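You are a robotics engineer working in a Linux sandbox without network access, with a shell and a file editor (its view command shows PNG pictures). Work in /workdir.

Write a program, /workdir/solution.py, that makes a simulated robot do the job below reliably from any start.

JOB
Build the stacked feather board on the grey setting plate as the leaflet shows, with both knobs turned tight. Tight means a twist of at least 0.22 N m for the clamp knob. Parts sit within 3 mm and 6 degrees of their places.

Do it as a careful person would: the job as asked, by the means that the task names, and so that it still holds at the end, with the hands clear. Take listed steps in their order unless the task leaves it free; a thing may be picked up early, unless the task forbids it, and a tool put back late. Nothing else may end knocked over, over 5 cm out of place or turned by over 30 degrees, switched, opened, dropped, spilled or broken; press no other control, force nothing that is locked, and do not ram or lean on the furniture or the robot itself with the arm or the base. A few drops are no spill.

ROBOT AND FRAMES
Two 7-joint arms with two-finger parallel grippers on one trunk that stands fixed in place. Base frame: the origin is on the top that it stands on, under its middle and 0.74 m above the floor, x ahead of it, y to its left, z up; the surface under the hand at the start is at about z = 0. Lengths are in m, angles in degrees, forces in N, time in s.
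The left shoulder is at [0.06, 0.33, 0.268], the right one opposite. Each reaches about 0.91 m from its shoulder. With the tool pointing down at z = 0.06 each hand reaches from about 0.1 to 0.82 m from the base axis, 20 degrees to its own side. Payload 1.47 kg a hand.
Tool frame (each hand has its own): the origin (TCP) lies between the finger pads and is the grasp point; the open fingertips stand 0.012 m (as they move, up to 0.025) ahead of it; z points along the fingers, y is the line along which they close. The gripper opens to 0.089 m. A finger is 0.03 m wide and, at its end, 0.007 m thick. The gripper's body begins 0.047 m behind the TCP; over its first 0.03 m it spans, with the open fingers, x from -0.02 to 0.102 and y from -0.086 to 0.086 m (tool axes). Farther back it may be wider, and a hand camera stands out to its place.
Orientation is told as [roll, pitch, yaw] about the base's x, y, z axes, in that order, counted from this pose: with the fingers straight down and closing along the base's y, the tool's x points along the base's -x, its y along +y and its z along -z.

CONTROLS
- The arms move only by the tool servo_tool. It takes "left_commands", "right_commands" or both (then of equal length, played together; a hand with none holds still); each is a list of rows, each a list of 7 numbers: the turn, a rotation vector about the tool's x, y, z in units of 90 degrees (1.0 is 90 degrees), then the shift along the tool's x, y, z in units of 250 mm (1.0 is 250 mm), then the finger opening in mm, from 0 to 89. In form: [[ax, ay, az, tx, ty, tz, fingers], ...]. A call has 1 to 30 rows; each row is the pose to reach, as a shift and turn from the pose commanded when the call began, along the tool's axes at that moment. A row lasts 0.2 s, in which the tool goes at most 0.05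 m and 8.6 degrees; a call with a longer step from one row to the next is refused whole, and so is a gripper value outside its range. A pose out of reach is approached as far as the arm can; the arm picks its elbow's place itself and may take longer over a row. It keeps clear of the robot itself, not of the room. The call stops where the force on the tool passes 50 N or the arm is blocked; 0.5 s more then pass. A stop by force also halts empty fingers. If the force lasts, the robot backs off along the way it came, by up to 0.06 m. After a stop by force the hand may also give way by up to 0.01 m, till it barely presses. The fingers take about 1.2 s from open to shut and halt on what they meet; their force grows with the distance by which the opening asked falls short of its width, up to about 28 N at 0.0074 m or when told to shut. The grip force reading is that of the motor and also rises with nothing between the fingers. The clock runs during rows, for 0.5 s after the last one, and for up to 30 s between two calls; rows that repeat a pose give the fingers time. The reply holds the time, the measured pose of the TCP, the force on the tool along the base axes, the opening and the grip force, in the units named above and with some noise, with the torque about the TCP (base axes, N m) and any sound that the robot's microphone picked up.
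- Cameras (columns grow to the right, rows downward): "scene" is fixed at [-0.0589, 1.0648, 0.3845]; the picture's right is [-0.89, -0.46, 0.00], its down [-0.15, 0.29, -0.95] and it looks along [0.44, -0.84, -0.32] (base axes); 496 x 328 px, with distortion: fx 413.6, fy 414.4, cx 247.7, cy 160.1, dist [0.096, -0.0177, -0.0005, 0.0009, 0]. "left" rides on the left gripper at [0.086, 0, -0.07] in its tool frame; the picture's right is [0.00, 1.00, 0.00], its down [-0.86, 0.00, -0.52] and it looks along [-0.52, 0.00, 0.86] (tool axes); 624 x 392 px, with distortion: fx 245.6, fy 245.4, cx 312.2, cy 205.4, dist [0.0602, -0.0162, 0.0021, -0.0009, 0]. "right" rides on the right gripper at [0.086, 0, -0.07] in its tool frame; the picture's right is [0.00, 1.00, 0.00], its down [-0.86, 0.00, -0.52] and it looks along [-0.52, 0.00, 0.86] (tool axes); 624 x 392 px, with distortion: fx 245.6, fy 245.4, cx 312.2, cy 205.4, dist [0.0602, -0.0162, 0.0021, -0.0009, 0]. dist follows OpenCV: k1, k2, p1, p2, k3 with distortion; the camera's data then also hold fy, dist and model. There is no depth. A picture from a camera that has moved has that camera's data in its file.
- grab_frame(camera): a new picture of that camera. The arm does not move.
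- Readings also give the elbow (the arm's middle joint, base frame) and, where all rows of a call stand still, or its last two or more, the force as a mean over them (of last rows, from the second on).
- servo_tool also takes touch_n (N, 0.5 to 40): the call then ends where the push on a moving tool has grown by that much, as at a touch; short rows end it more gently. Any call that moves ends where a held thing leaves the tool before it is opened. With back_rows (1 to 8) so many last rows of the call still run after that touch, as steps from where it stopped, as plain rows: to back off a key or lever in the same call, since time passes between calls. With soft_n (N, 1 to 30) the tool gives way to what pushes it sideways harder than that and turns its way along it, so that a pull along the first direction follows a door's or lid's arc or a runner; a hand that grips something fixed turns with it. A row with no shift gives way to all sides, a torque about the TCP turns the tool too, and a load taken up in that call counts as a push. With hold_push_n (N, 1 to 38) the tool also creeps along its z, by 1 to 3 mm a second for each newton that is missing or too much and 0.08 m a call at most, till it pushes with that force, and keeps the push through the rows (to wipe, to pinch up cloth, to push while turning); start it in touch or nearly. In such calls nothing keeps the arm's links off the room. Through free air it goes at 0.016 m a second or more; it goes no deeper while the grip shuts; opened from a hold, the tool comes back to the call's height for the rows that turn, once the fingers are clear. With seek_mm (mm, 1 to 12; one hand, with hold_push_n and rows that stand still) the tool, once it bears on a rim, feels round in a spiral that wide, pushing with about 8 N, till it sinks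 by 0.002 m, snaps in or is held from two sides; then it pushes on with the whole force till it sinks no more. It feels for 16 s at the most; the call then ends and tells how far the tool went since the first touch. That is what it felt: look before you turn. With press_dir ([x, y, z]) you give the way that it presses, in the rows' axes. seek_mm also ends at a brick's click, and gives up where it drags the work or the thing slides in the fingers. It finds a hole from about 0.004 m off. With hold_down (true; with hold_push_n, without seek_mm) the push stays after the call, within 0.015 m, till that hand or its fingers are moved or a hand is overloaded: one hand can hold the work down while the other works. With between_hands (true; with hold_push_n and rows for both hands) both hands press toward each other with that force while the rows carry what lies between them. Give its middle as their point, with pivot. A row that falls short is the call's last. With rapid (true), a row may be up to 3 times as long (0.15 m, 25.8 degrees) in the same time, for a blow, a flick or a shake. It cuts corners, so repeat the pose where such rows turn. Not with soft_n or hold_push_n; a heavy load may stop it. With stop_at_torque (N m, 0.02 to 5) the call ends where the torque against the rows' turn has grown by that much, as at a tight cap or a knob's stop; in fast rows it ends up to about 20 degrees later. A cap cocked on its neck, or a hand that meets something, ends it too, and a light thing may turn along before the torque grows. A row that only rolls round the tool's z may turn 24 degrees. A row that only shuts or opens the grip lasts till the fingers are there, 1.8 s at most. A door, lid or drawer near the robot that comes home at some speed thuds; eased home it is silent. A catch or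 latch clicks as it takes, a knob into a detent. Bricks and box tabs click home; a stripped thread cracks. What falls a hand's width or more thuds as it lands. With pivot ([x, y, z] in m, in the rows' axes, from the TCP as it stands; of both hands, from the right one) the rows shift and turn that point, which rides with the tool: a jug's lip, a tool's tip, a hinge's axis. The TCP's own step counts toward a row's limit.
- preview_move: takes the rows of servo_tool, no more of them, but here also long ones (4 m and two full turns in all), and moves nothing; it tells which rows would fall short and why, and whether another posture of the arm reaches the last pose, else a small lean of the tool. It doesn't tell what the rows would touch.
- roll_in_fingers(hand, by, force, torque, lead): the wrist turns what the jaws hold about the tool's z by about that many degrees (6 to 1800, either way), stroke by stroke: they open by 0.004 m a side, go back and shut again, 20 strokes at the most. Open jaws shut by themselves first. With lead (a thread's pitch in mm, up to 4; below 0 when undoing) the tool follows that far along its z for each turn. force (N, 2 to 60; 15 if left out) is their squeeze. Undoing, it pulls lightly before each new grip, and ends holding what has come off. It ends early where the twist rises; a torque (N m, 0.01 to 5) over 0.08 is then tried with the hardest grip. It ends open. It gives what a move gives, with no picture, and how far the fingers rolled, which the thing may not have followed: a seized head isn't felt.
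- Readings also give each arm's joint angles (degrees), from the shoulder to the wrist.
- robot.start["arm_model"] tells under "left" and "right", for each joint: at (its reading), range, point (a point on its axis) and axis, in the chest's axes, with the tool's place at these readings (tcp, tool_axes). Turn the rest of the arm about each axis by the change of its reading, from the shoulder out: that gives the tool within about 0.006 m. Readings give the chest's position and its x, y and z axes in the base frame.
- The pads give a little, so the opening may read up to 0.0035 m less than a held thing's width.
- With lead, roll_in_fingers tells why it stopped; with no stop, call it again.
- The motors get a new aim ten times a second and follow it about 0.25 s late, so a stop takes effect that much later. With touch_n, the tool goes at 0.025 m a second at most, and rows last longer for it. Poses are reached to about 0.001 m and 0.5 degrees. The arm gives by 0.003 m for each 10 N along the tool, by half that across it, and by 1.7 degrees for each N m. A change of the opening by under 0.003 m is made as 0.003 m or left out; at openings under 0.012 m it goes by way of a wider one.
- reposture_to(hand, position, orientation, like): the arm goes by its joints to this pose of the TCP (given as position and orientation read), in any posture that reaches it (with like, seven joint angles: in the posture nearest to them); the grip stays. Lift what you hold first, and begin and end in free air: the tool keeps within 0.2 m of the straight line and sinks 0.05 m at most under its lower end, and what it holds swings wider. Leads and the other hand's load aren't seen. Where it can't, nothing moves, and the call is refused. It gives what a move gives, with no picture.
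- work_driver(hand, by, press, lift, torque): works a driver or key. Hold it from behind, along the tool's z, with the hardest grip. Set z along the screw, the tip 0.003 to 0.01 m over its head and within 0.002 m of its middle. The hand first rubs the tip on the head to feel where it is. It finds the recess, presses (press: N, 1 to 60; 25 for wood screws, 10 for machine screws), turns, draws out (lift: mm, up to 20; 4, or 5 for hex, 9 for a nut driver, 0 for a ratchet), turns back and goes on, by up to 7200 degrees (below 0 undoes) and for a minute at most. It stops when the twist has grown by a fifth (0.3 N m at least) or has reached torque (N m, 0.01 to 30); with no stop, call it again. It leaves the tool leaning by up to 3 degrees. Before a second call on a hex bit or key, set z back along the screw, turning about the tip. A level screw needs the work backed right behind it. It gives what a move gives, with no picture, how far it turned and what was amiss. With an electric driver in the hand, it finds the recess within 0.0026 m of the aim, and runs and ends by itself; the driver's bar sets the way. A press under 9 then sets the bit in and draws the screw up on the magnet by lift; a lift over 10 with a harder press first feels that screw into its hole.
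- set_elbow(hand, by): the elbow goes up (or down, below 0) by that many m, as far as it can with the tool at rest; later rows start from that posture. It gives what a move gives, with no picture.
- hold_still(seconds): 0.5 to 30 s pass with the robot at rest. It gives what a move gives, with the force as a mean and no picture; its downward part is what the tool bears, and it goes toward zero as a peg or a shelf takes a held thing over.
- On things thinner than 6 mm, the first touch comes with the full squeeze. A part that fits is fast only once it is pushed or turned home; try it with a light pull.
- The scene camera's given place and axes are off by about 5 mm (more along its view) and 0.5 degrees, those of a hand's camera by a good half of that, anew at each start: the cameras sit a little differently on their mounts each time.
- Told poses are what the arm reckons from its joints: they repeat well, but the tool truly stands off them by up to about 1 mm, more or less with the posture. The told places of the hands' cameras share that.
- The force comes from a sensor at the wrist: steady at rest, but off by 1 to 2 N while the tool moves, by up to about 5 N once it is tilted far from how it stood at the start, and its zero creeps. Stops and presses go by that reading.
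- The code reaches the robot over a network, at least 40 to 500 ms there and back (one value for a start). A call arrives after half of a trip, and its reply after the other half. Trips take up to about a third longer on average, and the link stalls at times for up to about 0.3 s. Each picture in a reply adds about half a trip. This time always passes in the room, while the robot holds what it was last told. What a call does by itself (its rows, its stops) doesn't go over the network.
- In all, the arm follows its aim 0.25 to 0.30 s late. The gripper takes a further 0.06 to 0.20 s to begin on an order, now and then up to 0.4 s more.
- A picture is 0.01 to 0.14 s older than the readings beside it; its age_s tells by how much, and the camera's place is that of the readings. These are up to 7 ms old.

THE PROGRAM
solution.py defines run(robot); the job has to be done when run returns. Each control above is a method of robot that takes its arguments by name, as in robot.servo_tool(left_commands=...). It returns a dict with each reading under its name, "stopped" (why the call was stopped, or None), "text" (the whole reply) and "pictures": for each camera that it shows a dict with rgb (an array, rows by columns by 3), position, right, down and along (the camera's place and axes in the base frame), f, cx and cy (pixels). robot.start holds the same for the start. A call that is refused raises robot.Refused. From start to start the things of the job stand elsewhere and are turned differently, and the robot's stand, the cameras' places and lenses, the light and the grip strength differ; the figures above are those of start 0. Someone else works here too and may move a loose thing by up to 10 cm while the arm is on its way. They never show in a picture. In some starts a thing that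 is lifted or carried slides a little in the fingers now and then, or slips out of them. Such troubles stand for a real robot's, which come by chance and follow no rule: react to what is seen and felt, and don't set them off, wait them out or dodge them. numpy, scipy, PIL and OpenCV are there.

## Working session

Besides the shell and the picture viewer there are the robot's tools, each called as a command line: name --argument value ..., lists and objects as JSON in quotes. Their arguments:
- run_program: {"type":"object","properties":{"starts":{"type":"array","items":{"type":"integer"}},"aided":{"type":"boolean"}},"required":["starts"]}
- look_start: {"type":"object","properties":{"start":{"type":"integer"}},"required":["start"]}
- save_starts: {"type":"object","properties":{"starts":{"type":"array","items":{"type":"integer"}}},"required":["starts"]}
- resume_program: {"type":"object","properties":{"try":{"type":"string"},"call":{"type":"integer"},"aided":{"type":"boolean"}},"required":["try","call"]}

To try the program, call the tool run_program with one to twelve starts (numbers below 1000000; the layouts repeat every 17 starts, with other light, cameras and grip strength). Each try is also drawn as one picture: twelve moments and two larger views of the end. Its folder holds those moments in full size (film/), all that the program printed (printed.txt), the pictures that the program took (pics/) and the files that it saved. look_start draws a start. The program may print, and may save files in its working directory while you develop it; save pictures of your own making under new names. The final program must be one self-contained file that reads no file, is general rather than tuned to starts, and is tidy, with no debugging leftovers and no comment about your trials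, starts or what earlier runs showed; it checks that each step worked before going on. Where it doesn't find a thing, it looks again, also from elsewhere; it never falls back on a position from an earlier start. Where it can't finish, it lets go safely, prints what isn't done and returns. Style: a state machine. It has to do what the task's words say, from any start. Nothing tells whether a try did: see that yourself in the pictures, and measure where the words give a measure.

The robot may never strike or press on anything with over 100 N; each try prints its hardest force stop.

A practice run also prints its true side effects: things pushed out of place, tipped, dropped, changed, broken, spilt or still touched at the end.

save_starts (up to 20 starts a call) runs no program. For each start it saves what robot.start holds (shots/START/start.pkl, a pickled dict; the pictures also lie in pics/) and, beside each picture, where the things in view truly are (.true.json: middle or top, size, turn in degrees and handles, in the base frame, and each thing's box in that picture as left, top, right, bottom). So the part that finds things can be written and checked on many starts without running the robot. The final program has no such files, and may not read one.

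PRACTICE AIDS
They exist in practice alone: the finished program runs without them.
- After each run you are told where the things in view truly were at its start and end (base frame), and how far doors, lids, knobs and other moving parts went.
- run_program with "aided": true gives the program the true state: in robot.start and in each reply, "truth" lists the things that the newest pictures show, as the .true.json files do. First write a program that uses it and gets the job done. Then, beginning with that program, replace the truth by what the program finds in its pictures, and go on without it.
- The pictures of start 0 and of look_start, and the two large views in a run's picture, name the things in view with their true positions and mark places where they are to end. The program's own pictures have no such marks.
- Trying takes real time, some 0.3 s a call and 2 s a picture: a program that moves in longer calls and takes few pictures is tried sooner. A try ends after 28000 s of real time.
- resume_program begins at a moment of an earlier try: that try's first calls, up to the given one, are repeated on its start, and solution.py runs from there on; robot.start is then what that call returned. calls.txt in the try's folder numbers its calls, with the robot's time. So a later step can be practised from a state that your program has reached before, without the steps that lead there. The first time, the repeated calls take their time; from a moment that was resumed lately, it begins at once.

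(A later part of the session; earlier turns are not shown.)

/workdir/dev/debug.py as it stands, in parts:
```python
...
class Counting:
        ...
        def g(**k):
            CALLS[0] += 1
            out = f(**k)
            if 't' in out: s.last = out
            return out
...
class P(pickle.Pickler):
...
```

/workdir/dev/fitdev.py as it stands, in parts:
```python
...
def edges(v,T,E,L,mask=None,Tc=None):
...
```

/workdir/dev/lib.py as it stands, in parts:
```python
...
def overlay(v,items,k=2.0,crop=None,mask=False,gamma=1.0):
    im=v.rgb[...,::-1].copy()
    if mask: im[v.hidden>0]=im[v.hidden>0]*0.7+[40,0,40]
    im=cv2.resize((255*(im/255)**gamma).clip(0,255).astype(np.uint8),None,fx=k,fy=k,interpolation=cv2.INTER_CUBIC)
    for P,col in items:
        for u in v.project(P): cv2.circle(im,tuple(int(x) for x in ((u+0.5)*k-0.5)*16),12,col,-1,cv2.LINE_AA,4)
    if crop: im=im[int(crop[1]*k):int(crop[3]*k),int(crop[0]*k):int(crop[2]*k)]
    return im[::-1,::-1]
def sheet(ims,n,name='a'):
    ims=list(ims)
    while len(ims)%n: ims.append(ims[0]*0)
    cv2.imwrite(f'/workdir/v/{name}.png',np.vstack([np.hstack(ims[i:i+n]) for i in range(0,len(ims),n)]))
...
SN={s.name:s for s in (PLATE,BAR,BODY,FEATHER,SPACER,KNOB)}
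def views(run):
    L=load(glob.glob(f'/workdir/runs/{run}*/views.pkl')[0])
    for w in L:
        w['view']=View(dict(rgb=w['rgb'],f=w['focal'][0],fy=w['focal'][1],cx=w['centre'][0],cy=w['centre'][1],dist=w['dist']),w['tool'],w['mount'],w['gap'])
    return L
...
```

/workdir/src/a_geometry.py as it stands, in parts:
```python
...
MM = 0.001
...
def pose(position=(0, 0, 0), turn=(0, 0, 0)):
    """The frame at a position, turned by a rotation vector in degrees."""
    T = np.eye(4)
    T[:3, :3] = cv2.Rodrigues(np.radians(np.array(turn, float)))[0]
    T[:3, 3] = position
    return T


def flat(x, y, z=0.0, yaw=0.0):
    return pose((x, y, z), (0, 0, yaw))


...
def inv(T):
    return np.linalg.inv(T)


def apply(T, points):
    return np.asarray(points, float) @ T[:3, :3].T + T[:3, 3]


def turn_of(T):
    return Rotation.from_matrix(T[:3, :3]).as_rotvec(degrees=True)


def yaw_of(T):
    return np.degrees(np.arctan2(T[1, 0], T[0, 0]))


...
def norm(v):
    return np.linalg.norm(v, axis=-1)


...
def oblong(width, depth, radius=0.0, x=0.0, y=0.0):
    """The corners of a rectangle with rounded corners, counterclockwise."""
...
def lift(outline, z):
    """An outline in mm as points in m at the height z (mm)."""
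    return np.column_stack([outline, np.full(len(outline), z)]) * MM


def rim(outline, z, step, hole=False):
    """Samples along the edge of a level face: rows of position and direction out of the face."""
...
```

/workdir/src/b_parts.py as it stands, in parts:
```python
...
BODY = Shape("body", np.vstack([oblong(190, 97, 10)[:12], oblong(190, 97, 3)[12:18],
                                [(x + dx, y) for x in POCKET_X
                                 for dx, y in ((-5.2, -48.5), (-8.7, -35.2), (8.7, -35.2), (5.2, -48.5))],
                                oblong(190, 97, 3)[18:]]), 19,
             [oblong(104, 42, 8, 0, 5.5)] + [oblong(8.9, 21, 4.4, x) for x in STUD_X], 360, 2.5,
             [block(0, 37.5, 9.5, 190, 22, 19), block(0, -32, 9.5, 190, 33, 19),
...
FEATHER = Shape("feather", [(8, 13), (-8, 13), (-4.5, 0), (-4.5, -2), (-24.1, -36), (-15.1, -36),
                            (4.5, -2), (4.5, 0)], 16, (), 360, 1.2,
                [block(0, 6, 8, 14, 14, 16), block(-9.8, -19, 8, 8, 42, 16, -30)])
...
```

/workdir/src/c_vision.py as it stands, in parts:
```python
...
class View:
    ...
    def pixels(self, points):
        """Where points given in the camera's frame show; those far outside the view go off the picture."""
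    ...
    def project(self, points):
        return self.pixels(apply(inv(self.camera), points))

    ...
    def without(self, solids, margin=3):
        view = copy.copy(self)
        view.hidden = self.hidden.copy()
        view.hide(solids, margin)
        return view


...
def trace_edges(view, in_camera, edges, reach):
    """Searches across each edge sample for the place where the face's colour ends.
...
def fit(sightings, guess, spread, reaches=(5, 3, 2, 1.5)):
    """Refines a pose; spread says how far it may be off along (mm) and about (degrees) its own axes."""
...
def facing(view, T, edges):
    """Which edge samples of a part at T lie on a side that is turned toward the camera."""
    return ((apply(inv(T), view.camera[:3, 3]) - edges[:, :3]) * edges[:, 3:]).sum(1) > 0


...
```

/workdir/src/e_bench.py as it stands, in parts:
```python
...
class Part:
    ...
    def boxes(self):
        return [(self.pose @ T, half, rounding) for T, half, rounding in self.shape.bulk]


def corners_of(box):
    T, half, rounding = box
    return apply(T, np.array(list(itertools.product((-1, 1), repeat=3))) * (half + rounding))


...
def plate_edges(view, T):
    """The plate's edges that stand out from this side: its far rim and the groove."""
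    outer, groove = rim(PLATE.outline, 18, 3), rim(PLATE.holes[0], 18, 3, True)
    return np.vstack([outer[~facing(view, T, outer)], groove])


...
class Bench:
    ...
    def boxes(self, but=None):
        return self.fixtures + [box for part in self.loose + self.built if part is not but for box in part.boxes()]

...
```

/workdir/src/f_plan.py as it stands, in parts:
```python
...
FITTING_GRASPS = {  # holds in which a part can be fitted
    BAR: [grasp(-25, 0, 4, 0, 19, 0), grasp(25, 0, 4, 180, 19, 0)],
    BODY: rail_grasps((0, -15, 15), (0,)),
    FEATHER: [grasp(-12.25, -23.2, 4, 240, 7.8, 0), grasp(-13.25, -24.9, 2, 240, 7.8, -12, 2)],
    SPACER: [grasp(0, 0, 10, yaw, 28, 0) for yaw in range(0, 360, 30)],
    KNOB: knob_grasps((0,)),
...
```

View /workdir/v/a.png

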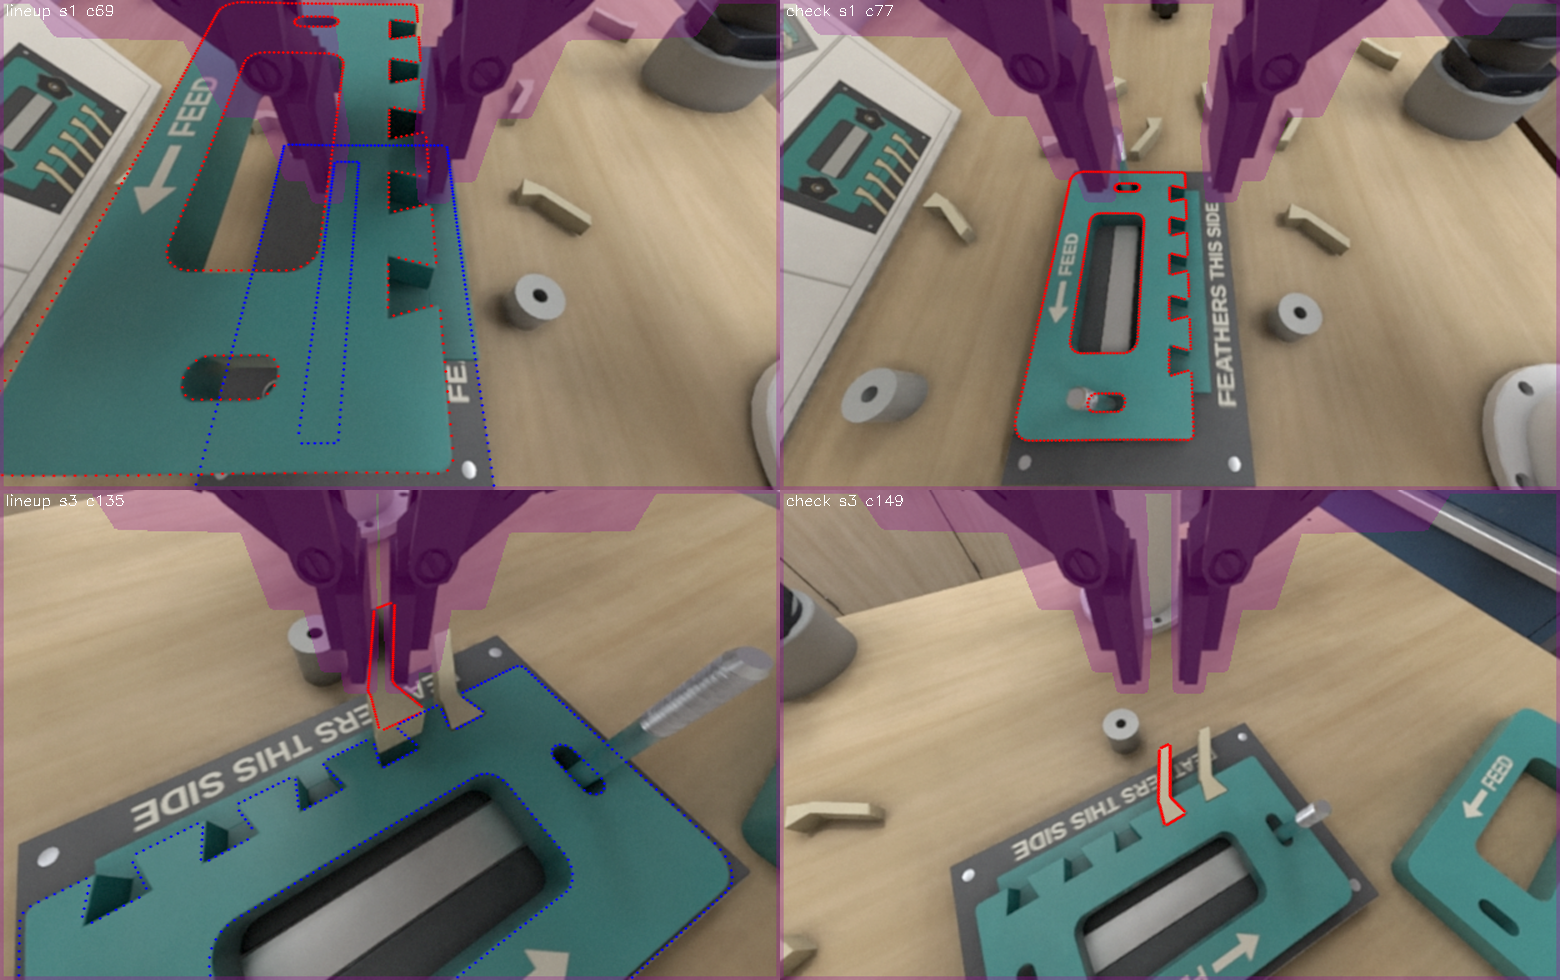

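```bash
cd /workdir/dev && cat > resid.py <<'E'
from lib import *
L=views(sys.argv[1])
def res(v,T,edges,reach=2):
    Tc=inv(v.camera)@T
    at,across,seen,found=trace_edges(v,Tc,edges,reach)
    p=v.pixels(apply(Tc,edges[:,:3])); q=v.pixels(apply(Tc,edges[:,:3]+edges[:,3:]*MM))
    sc=((q-p)*across).sum(1)
    r=((at-p)*across).sum(1); return np.where(found,r/sc,np.nan),np.where(found,r,np.nan)
ims=[]
for w in L:
    if w['tag'] in('lineup','check') and 1<=w['step']<=6:
        v=w['view']; T=w['base'] if w['tag']=='lineup' and w['step']>1 else w['held'] if w['step']==1 else [p for n,p in w['built'] if n=='body'][0]
        oth=[corners_of(b) for n,p in w['built'] if n!='body' for b in Part(SN[n],p).boxes() if corners_of(b)[:,2].max()>T[2,3]+0.017]
        if w['step']>1: oth+=[corners_of(b) for b in Part(FEATHER,w['held']).boxes()]
        v=v.without(oth,1)
        f=fit([(v,BODY.edges)],T,(2,2,2,0,0,1),(4,3,2,1.5)); g=fit([(v,BODY.edges)],T,(2,2,2,1,1,1),(4,3,2,1.5))
        print(w['tag'],w['step'],f.pose[:3,3]/MM,round(yaw_of(f.pose),2),'%.2f %.2f'%f[1:],'|',g.pose[:3,3]/MM,turn_of(g.pose@flat(0,0,0,90)),'%.2f'%g.match)
        if w['tag']=='lineup' and w['step'] in(1,3,5,6):
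            r,px=res(v,g.pose,BODY.edges)
            im=np.ascontiguousarray(overlay(v,[(apply(g.pose,BODY.edges[m,:3]),c) for m,c in ((r>0.25,(0,0,255)),(r<-0.25,(255,0,0)),(np.abs(r)<=0.25,(0,255,0)))],1.25)); ims.append(im)
sheet(ims,2)
E
OMP_NUM_THREADS=1 python resid.py 011
```

```text
lineup 1 [349.675 219.744 109.712] -90.11 0.61 0.74 | [349.656 219.699 109.634] [-0.513 -0.042 -0.083] 0.83
check 1 [348.678 219.037  17.153] -89.38 0.87 0.97 | [348.646 219.031  17.174] [-0.081  0.216  0.599] 0.97
lineup 2 [349.111 218.71   17.213] -89.47 0.48 0.86 | [349.04  218.701  17.308] [-0.089 -0.014  0.479] 0.82
check 2 [347.834 219.276  17.293] -89.57 0.58 0.99 | [347.898 219.26   17.37 ] [-0.084 -0.24   0.447] 0.99
lineup 3 [347.886 219.206  17.055] -89.5 0.58 0.89 | [347.858 219.31   16.983] [0.056 0.449 0.482] 0.85
check 3 [347.377 219.462  17.1  ] -89.4 0.65 0.99 | [347.353 219.448  17.076] [0.077 0.08  0.589] 0.98
lineup 4 [347.41  219.463  17.201] -89.32 0.62 0.87 | [347.39  219.494  17.139] [-0.006  0.296  0.657] 0.87
check 4 [346.648 219.718  17.243] -89.21 0.70 0.98 | [346.614 219.701  17.165] [0.151 0.125 0.775] 0.97
lineup 5 [347.086 219.489  17.272] -89.12 0.61 0.89 | [347.045 219.496  17.153] [0.046 0.3   0.846] 0.94
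check 5 [346.718 219.69   17.514] -89.0 0.70 0.98 | [346.666 219.696  17.453] [0.105 0.271 1.   ] 0.98
lineup 6 [347.238 218.596  17.994] -89.01 0.55 0.72 | [347.205 218.811  17.345] [ 0.475 -0.271  0.887] 0.78
check 6 [346.311 218.796  17.538] -88.7 0.69 0.97 | [346.237 218.824  17.474] [0.116 0.45  1.32 ] 0.97
```

View /workdir/v/a.png

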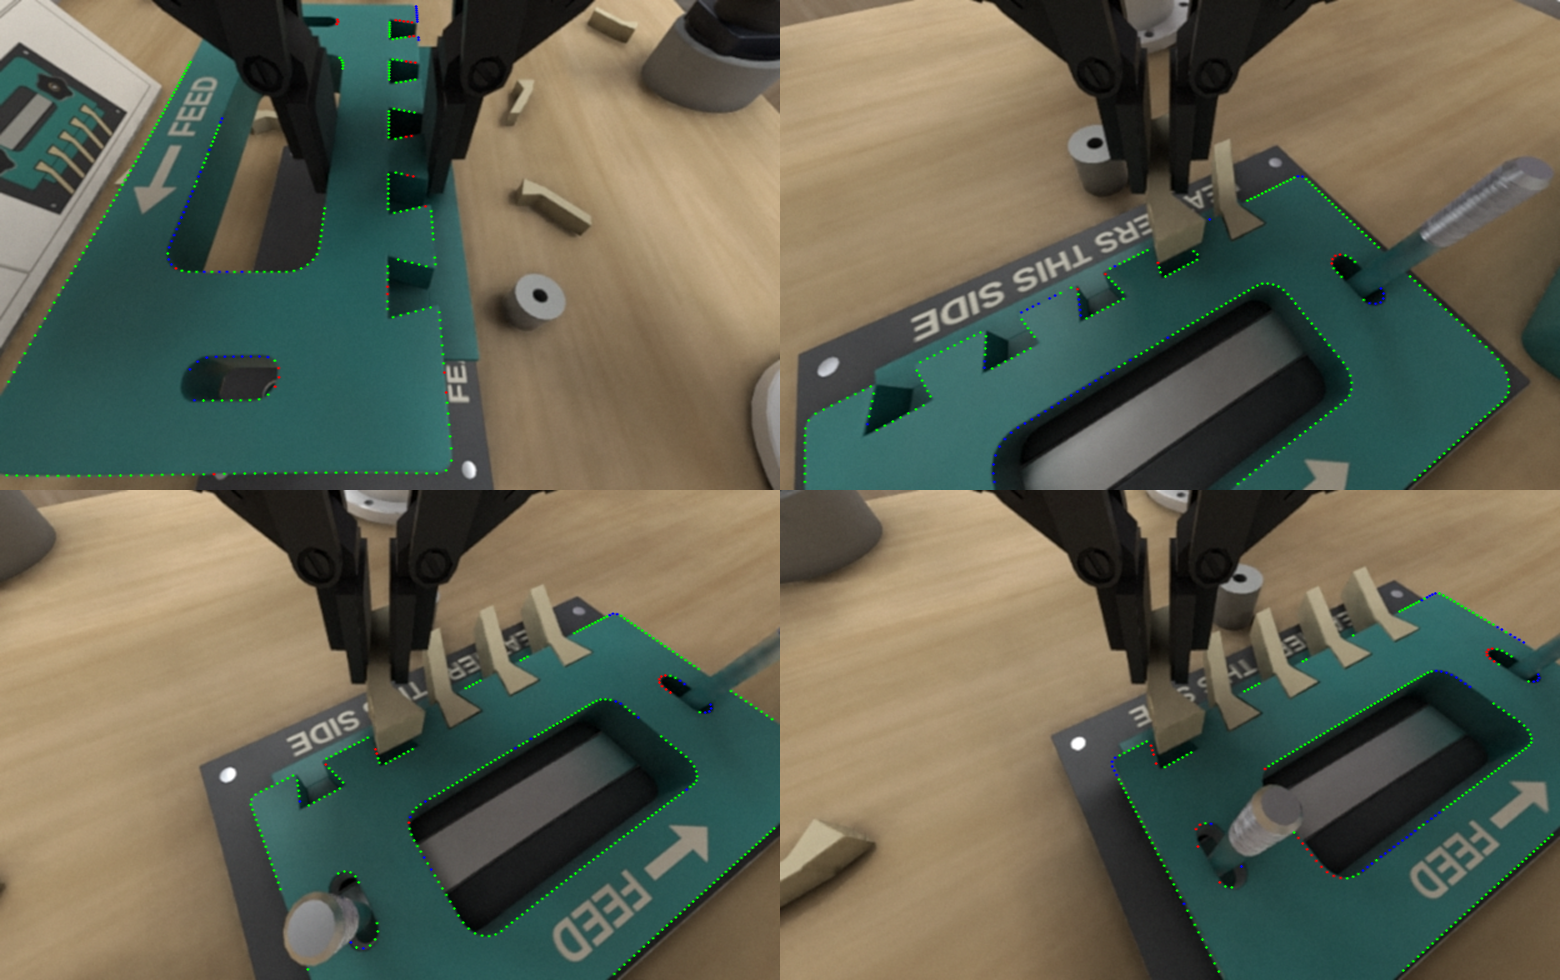

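```bash
cd /workdir/dev && cat > refine.py <<'E'
from lib import *
from scipy.optimize import least_squares
names='hw yb yf rb rf ww wd wy wr sw sl sy sx px pp pm pb py'.split()
p0=np.array([95,48.5,-48.5,10,3,104,42,5.5,8,8.9,21,0,78,8,32,5.2,8.7,-35.2])
def segs(p):
    d=dict(zip(names,p)); D=d['yb']-d['yf']; c=(d['yb']+d['yf'])/2
    out=np.vstack([oblong(2*d['hw'],D,d['rb'],0,c)[:12],oblong(2*d['hw'],D,d['rf'],0,c)[12:18],
      [(d['px']+k*d['pp']+dx,y) for k in range(-2,3) for dx,y in ((-d['pm'],d['yf']),(-d['pb'],d['py']),(d['pb'],d['py']),(d['pm'],d['yf']))],oblong(2*d['hw'],D,d['rf'],0,c)[18:]])
    return [out,oblong(d['ww'],d['wd'],d['wr'],0,d['wy'])]+[oblong(d['sw'],d['sl'],d['sw']/2-0.01,s*d['sx'],d['sy']) for s in(-1,1)]
S0=segs(p0); A=np.vstack(S0); B=np.vstack([np.roll(s,-1,0) for s in S0])
E=BODY.edges; P=E[:,:2]/MM
t=np.clip(((P[:,None]-A)*(B-A)).sum(-1)/np.maximum(((B-A)**2).sum(-1),1e-9),0,1); dist=norm(P[:,None]-(A+t[...,None]*(B-A))); I=dist.argmin(1); t=t[np.arange(len(I)),I]
def pts(p):
    S=segs(p); A=np.vstack(S); B=np.vstack([np.roll(s,-1,0) for s in S]); return lift(A[I]+t[:,None]*(B-A)[I],19)
obs=[]
for run in sys.argv[1:]:
  for w in views(run):
    if w['tag'] in('lineup','check') and 1<=w['step']<=6:
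        v=w['view']; T=w['base'] if w['tag']=='lineup' and w['step']>1 else w['held'] if w['step']==1 else [p for n,p in w['built'] if n=='body'][0]
        oth=[corners_of(b) for n,p in w['built'] if n!='body' for b in Part(SN[n],p).boxes() if corners_of(b)[:,2].max()>T[2,3]+0.017]
        if w['step']>1: oth+=[corners_of(b) for b in Part(FEATHER,w['held']).boxes()]
        v=v.without(oth,1); g=fit([(v,BODY.edges)],T,(2,2,2,1,1,1),(4,3,2,1.5))
        obs.append((v,g.pose,trace_edges(v,inv(v.camera)@g.pose,E,2.5)))
def f(x):
    p=p0+x[:len(p0)]; Q=pts(p); r=[]
    for k,(v,T,(at,ac,_,fo)) in enumerate(obs):
        y=x[len(p0)+6*k:][:6]; r.append(((v.project(apply(T@pose(y[:3]*MM,y[3:]),Q[fo]))-at[fo])*ac[fo]).sum(1))
    pr=np.zeros(len(p0))+0.05; pr[[0,11]]=50
    return np.r_[np.concatenate(r),x[:len(p0)]*pr]
s=least_squares(f,np.zeros(len(p0)+6*len(obs)),loss='cauchy',f_scale=0.3)
print({n:round(float(v),2) for n,v in zip(names,p0+s.x)}); print(np.median(np.abs(f(s.x*0))),np.median(np.abs(s.fun)))
E
OMP_NUM_THREADS=1 python refine.py 011; OMP_NUM_THREADS=1 python -c "
from lib import *
L=views('011')
L=[w for w in L if w['tag'] in ('lineup','grasped') and w['step'] in (2,3,6)]
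ims=[]
for w in L:
    T=w['tool']@w['in_hand']
    ims.append(overlay(w['view'],[(apply(T,FEATHER.edges[:,:3]),(0,0,255)),(apply(T,FEATHER.edges[:,:3]*[1,1,0]),(255,0,0))],5,(265,155,365,255)))
sheet(ims[0::2]+ims[1::2],3)
"
```

```text
Traceback (most recent call last):
  File "/workdir/dev/refine.py", line 31, in <module>
    print({n:round(float(v),2) for n,v in zip(names,p0+s.x)}); print(np.median(np.abs(f(s.x*0))),np.median(np.abs(s.fun)))
                                                    ~~^~~~
ValueError: operands could not be broadcast together with shapes (18,) (90,) 
```

View /workdir/v/a.png

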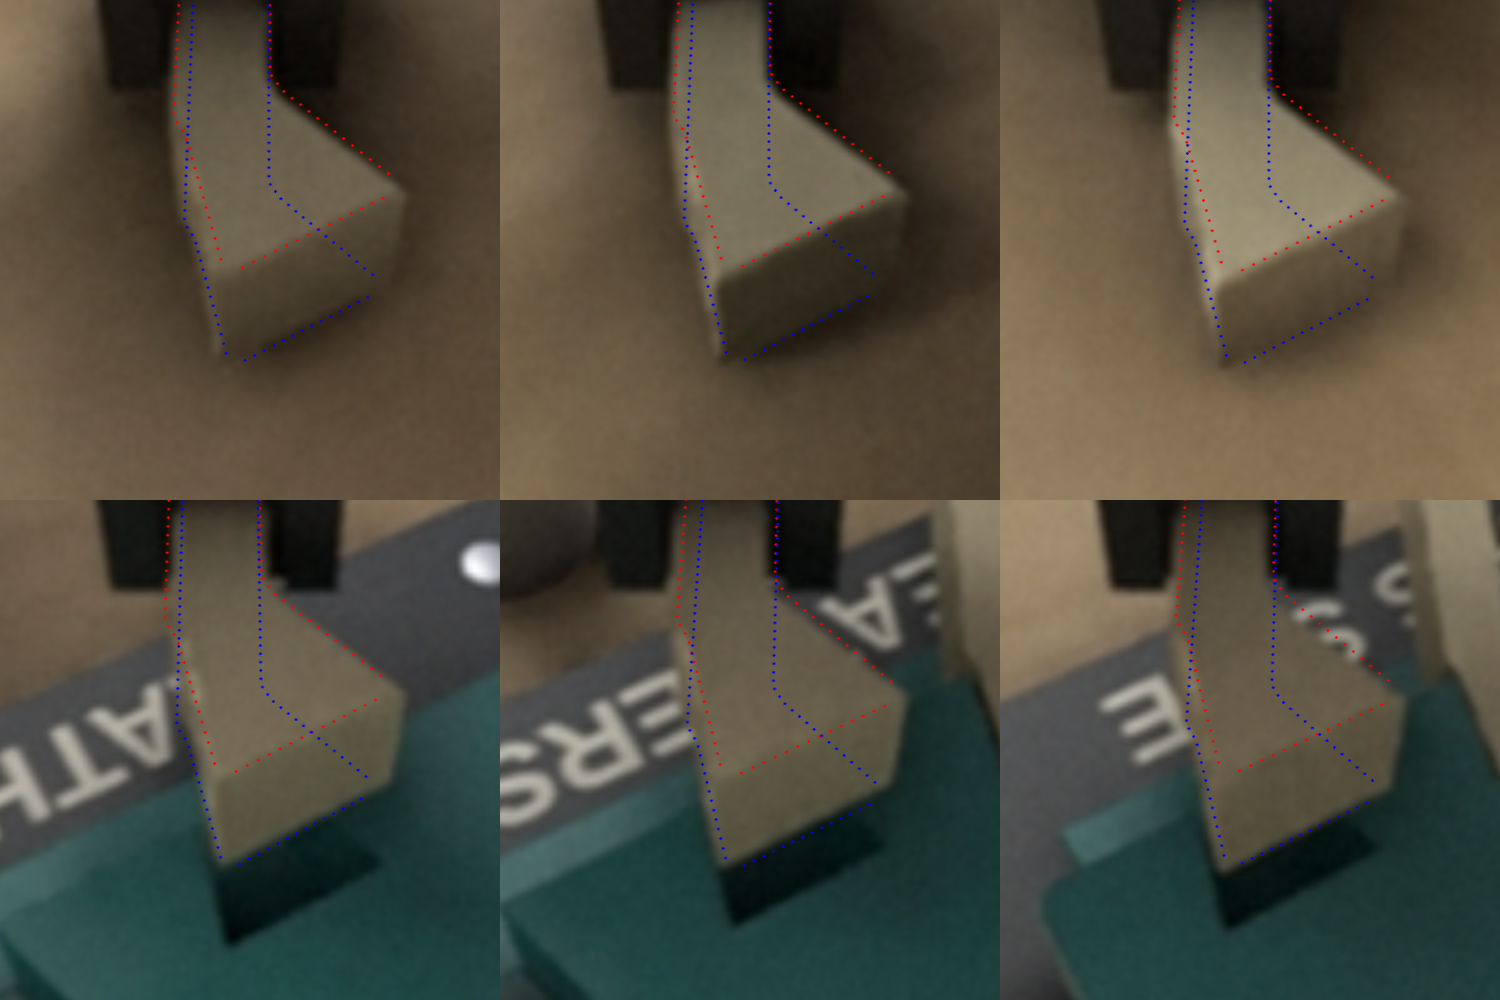

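```bash
cd /workdir/dev && sed -i 's/p0+s.x)}/p0+s.x[:len(p0)])}/' refine.py && OMP_NUM_THREADS=1 python refine.py 011; cat > t1.py <<'E'
from lib import *
L=views('011')
for w in L:
    if w['tag'] in('lineup','check') and 1<=w['step']<=6:
        v=w['view']
        T=w['base'] if w['tag']=='lineup' and w['step']>1 else w['held'] if w['step']==1 else [p for n,p in w['built'] if n=='body'][0]
        oth=[corners_of(b) for n,p in w['built'] if n!='body' for b in Part(SN[n],p).boxes() if corners_of(b)[:,2].max()>0.034]
        if w['step']>1: oth+=[corners_of(b) for b in Part(FEATHER,w['held']).boxes()]
        f=fit([(v.without(oth,1),BODY.edges)],T,(2,2,2,0,0,1),(4,3,2,1.5))
        oth+=[corners_of(b) for b in Part(BODY,f.pose).boxes()]
        g=fit([(v.without(oth,2),plate_edges(v,w['plate'])[:-140])],w['plate'],(2,2,2,0,0,1),(4,3,2,1.5))
        s=''
        if w['step']>1:
            H=w['held']
            if w['tag']=='check':
                h=fit([(v,FEATHER.edges)],H,(2,2,0,0,0,2)); s='in pocket %s %.1f'%((inv(f.pose)@h.pose)[:3,3]/MM,yaw_of(inv(f.pose)@h.pose))
            else:
                H0=v.tool@inv(FITTING_GRASPS[FEATHER][0].frame); H0[2,3]=H[2,3]
                e=rim(FEATHER.outline,16,0.5); e=e[e[:,1]>0.001]; fa=facing(v,H0,e)
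                si=[(v,e[~fa]),(v,e[fa]*[1,1,0,1,1,1])]
                for sp in ((2,2,0,0,0,0),(2,2,2,0,0,0)):
                    h=fit(si,H0,sp,(4,3,2,1.5)); s+=' %s %.2f %.2f'%((inv(H0)@h.pose)[:3,3]/MM,h.seen,h.match)
        print(w['tag'],w['step'],'body z %.2f'%(f.pose[2,3]/MM),'plate',g.pose[:3,3]/MM,'%.2f %.2f'%g[1:],s)
E
OMP_NUM_THREADS=1 python t1.py
```

```text
{'hw': 95.0, 'yb': 47.92, 'yf': -48.88, 'rb': 10.25, 'rf': 3.17, 'ww': 104.26, 'wd': 42.19, 'wy': 4.99, 'wr': 8.27, 'sw': 9.04, 'sl': 21.11, 'sy': 0.0, 'sx': 78.1, 'px': 7.94, 'pp': 32.02, 'pm': 5.16, 'pb': 8.9, 'py': -35.64}
0.13009297847748566 0.11610332771887075
lineup 1 body z 109.72 plate [333.907 219.617   2.885] 0.36 0.69 
check 1 body z 17.15 plate [334.15  219.769  -0.626] 0.31 1.00 
lineup 2 body z 17.21 plate [334.784 219.63   -0.913] 0.38 0.99  [ 0.662 -0.38  -0.   ] 0.85 0.90 [ 0.67  -0.367  0.026] 0.85 0.90
check 2 body z 17.29 plate [334.462 219.915  -1.025] 0.59 0.98 in pocket [-56.378 -48.68    3.707] -1.1
lineup 3 body z 17.06 plate [334.61  219.894  -1.083] 0.44 0.99  [ 0.757 -0.121  0.   ] 0.85 0.82 [0.879 0.037 0.359] 0.85 0.84
check 3 body z 17.10 plate [334.41  220.035  -1.317] 0.63 0.98 in pocket [-23.943 -48.789   3.9  ] 0.8
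lineup 4 body z 17.20 plate [335.038 220.693  -0.149] 0.43 0.91  [0.955 0.297 0.   ] 0.88 0.89 [1.014 0.374 0.175] 0.88 0.84
check 4 body z 17.24 plate [334.374 220.007  -1.158] 0.67 0.99 in pocket [  8.412 -48.653   3.757] 2.4
lineup 5 body z 17.27 plate [335.414 220.111  -0.23 ] 0.41 0.99  [0.94  0.135 0.   ] 0.88 0.83 [ 0.745  0.051 -0.216] 0.88 0.81
check 5 body z 17.51 plate [334.282 220.062  -0.828] 0.69 0.99 in pocket [ 40.464 -48.769   3.486] 1.7
lineup 6 body z 17.99 plate [335.369 220.03   -0.155] 0.34 0.99  [ 0.802 -0.016  0.   ] 0.88 0.84 [0.887 0.085 0.231] 0.88 0.80
check 6 body z 17.54 plate [334.918 220.29    1.076] 0.72 0.62 in pocket [ 71.979 -48.972   3.462] 0.8
```

```bash
cd /workdir/dev && cat testplan.py; cat testbench.py | head -40; ls
```

```text
from lib import *
from multiprocessing import Pool
SN={s.name:s for s in NEEDED}
def one(s):
    t0=time.time(); d,arms,truth=survey(s); b=load(f'bench{s}.pkl'); out=[]
    loose=[Part(SN[n],T) for n,T in b['loose']]; built=[]; P=b['plate']@GROOVE
    steps=[(BAR,raised(P,0.0065))]
    for z in (9,56):
        B=P@flat(0,0,z*MM); steps+=[(BODY,B)]+[(FEATHER,B@flat(x*MM,-48.8*MM,3*MM)) for x in POCKET_X]
        steps+=[(SPACER if z==9 else KNOB,B@flat(x*MM,0,(19 if z==9 else 33)*MM)) for x in STUD_X]
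    crew=[a for a in arms.values() if norm(a.chain.base-P[:2,3])<0.7]
    line=''
    for sh,T in steps:
        def pl(a,ex): return Planner(a.chain,b['fixtures']+[x for p in loose+built if p is not ex for x in p.boxes()]+[x for o in arms.values() if o is not a for x in o.chain.column()])
        places={}
        for a in crew:
            p=pl(a,None)
            for k,g in enumerate(FITTING_GRASPS[sh]):
                for yaw in ({360:[0],180:[0,180]}.get(sh.period,range(0,360,30))):
                    r=p.reach(T@flat(0,0,0,yaw)@g.frame,g.width+6,0.0015)
                    if r: places[a.hand,k]=r; break
        got=None
        for (h,k),r in sorted(places.items(),key=lambda kv:FITTING_GRASPS[sh][kv[0][1]].cost):
            g=FITTING_GRASPS[sh][k]
            for part in loose:
                if part.shape is sh and not got and pl(arms[h],part).reach(part.pose@g.frame,g.opening): got=(h[0]+('' if g.cost<1 else '*'),part)
            if got: break
        if not places: out.append(f'   NO PLACE {sh.name} {T[:3,3]}')
        if not got:
            for g in sorted(SHIFTING_GRASPS[sh],key=lambda g:g.cost):
                for a in crew:
                    for part in loose:
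                        if part.shape is sh and not got:
                            r=pl(a,part).reach(part.pose@g.frame,g.opening)
                            if r: got=('X',part); out.append(f'   shift {sh.name} {part.pose[:2,3]} {a.hand} w{g.width} lean {tilt_of(g.frame):.0f} gap {r.gap*1000:.0f} {r.joints.round()}')
                if got: break
        if not got:
            part=[p for p in loose if p.shape is sh][0]; out.append(f'   NO PICK {sh.name} {[p.pose[:2,3] for p in loose if p.shape is sh]}'); got=('!',part)
        line+=got[0]; loose.remove(got[1]); built.append(Part(sh,T if sh is not KNOB else raised(T,-0.014)))
    return s,line,out,time.time()-t0
if __name__=='__main__':
    with Pool(2) as p:
        for s,line,out,t in p.imap(one,[int(a) for a in sys.argv[1:]] or range(17)):
            print(s,line,round(t)); [print(o) for o in out]
from lib import *
from multiprocessing import Pool
def one(s):
    t0=time.time(); d,arms,truth=survey(s); out=[]
    plate=find_plate([w['view'] for w in d['views'][:3]])
    for h,a in arms.items():
        ws=[w for w in d['views'] if w['hand']==h]
        if any(w['tag']=='cal' for w in ws):
            M,T,m=calibrate([w['view'] for w in ws if apart(w['view'].camera,plate)<0.33],plate)
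            out.append(f"{h} {(inv(CAM)@M)[:3,3]*1000} {turn_of(inv(CAM)@M)} {T[:2,3]*1000} {yaw_of(T):.2f} {m:.2f}")
            for w in ws: w['view'].mount=M
            a.mount=M; P=T
    b=Bench([w['view'] for w in d['views'] if w['tag']!='cal'],P)
    err=[]
    for p in b.loose:
        c=[(apart(p.pose,true_pose(t)),abs(wrap(yaw_of(p.pose)-t['yaw'],p.shape.period or 1))) for t in truth if SH.get(t['name']) is p.shape]
        e=min(c); err.append(e)
        if e[0]>0.006 or e[1]>5: out.append(f"   odd {p.shape.name} {p.pose[:2,3]} {e[0]:.3f} {e[1]:.0f}")
    out.append(f"   n={len(b.loose)} median err {np.median(err,0)*[1000,1]} t={time.time()-t0:.0f}")
    im=np.zeros(b.cells.shape,np.uint8); im[b.bare]=(70,130,170)
    for z,col in ((0.005,(255,255,255)),(0.1,(0,0,255))):
        g=Solids(b.fixtures).gaps(np.column_stack([b.cells.reshape(-1,3)+[0,0,z],np.zeros(im.shape[0]*im.shape[1])])).reshape(im.shape[:2])<1e-4
        im[g&~ndimage.binary_erosion(g)]=col
    for p in b.loose:
        c=apply(p.pose,lift(p.shape.outline,0))[:,:2]; cv2.polylines(im,[((c-b.cells[0,0,:2])/0.005).round().astype(np.int32)],True,(0,255,0))
    pickle.dump(dict(fixtures=b.fixtures,loose=[(p.shape.name,p.pose) for p in b.loose],plate=P,bare=b.bare),open(f'bench{s}.pkl','wb'))
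    return s,out,cv2.resize(im.transpose(1,0,2)[::-1,::-1],None,fx=1.3,fy=1.3,interpolation=cv2.INTER_NEAREST)
if __name__=='__main__':
    cv2.setNumThreads(1); ims=[]
    with Pool(2) as p:
        for s,out,im in p.imap(one,[int(a) for a in sys.argv[1:]] or range(17)):
            print(s,'\n'.join(out)); ims.append(im)
    sheet(ims,3)
base.py
bench0.pkl
bench1.pkl
bench10.pkl
bench11.pkl
bench12.pkl
bench13.pkl
bench14.pkl
bench15.pkl
bench16.pkl
bench2.pkl
bench3.pkl
bench4.pkl
bench5.pkl
bench6.pkl
bench7.pkl
bench8.pkl
bench9.pkl
col.py
debug.py
exp.py
fitdev.py
fitplate.py
geo.py
kin.py
lib.py
refine.py
resid.py
show.py
survey_run.py
t.py
t1.py
t2.py
testbench.py
testdet.py
testplan.py
```

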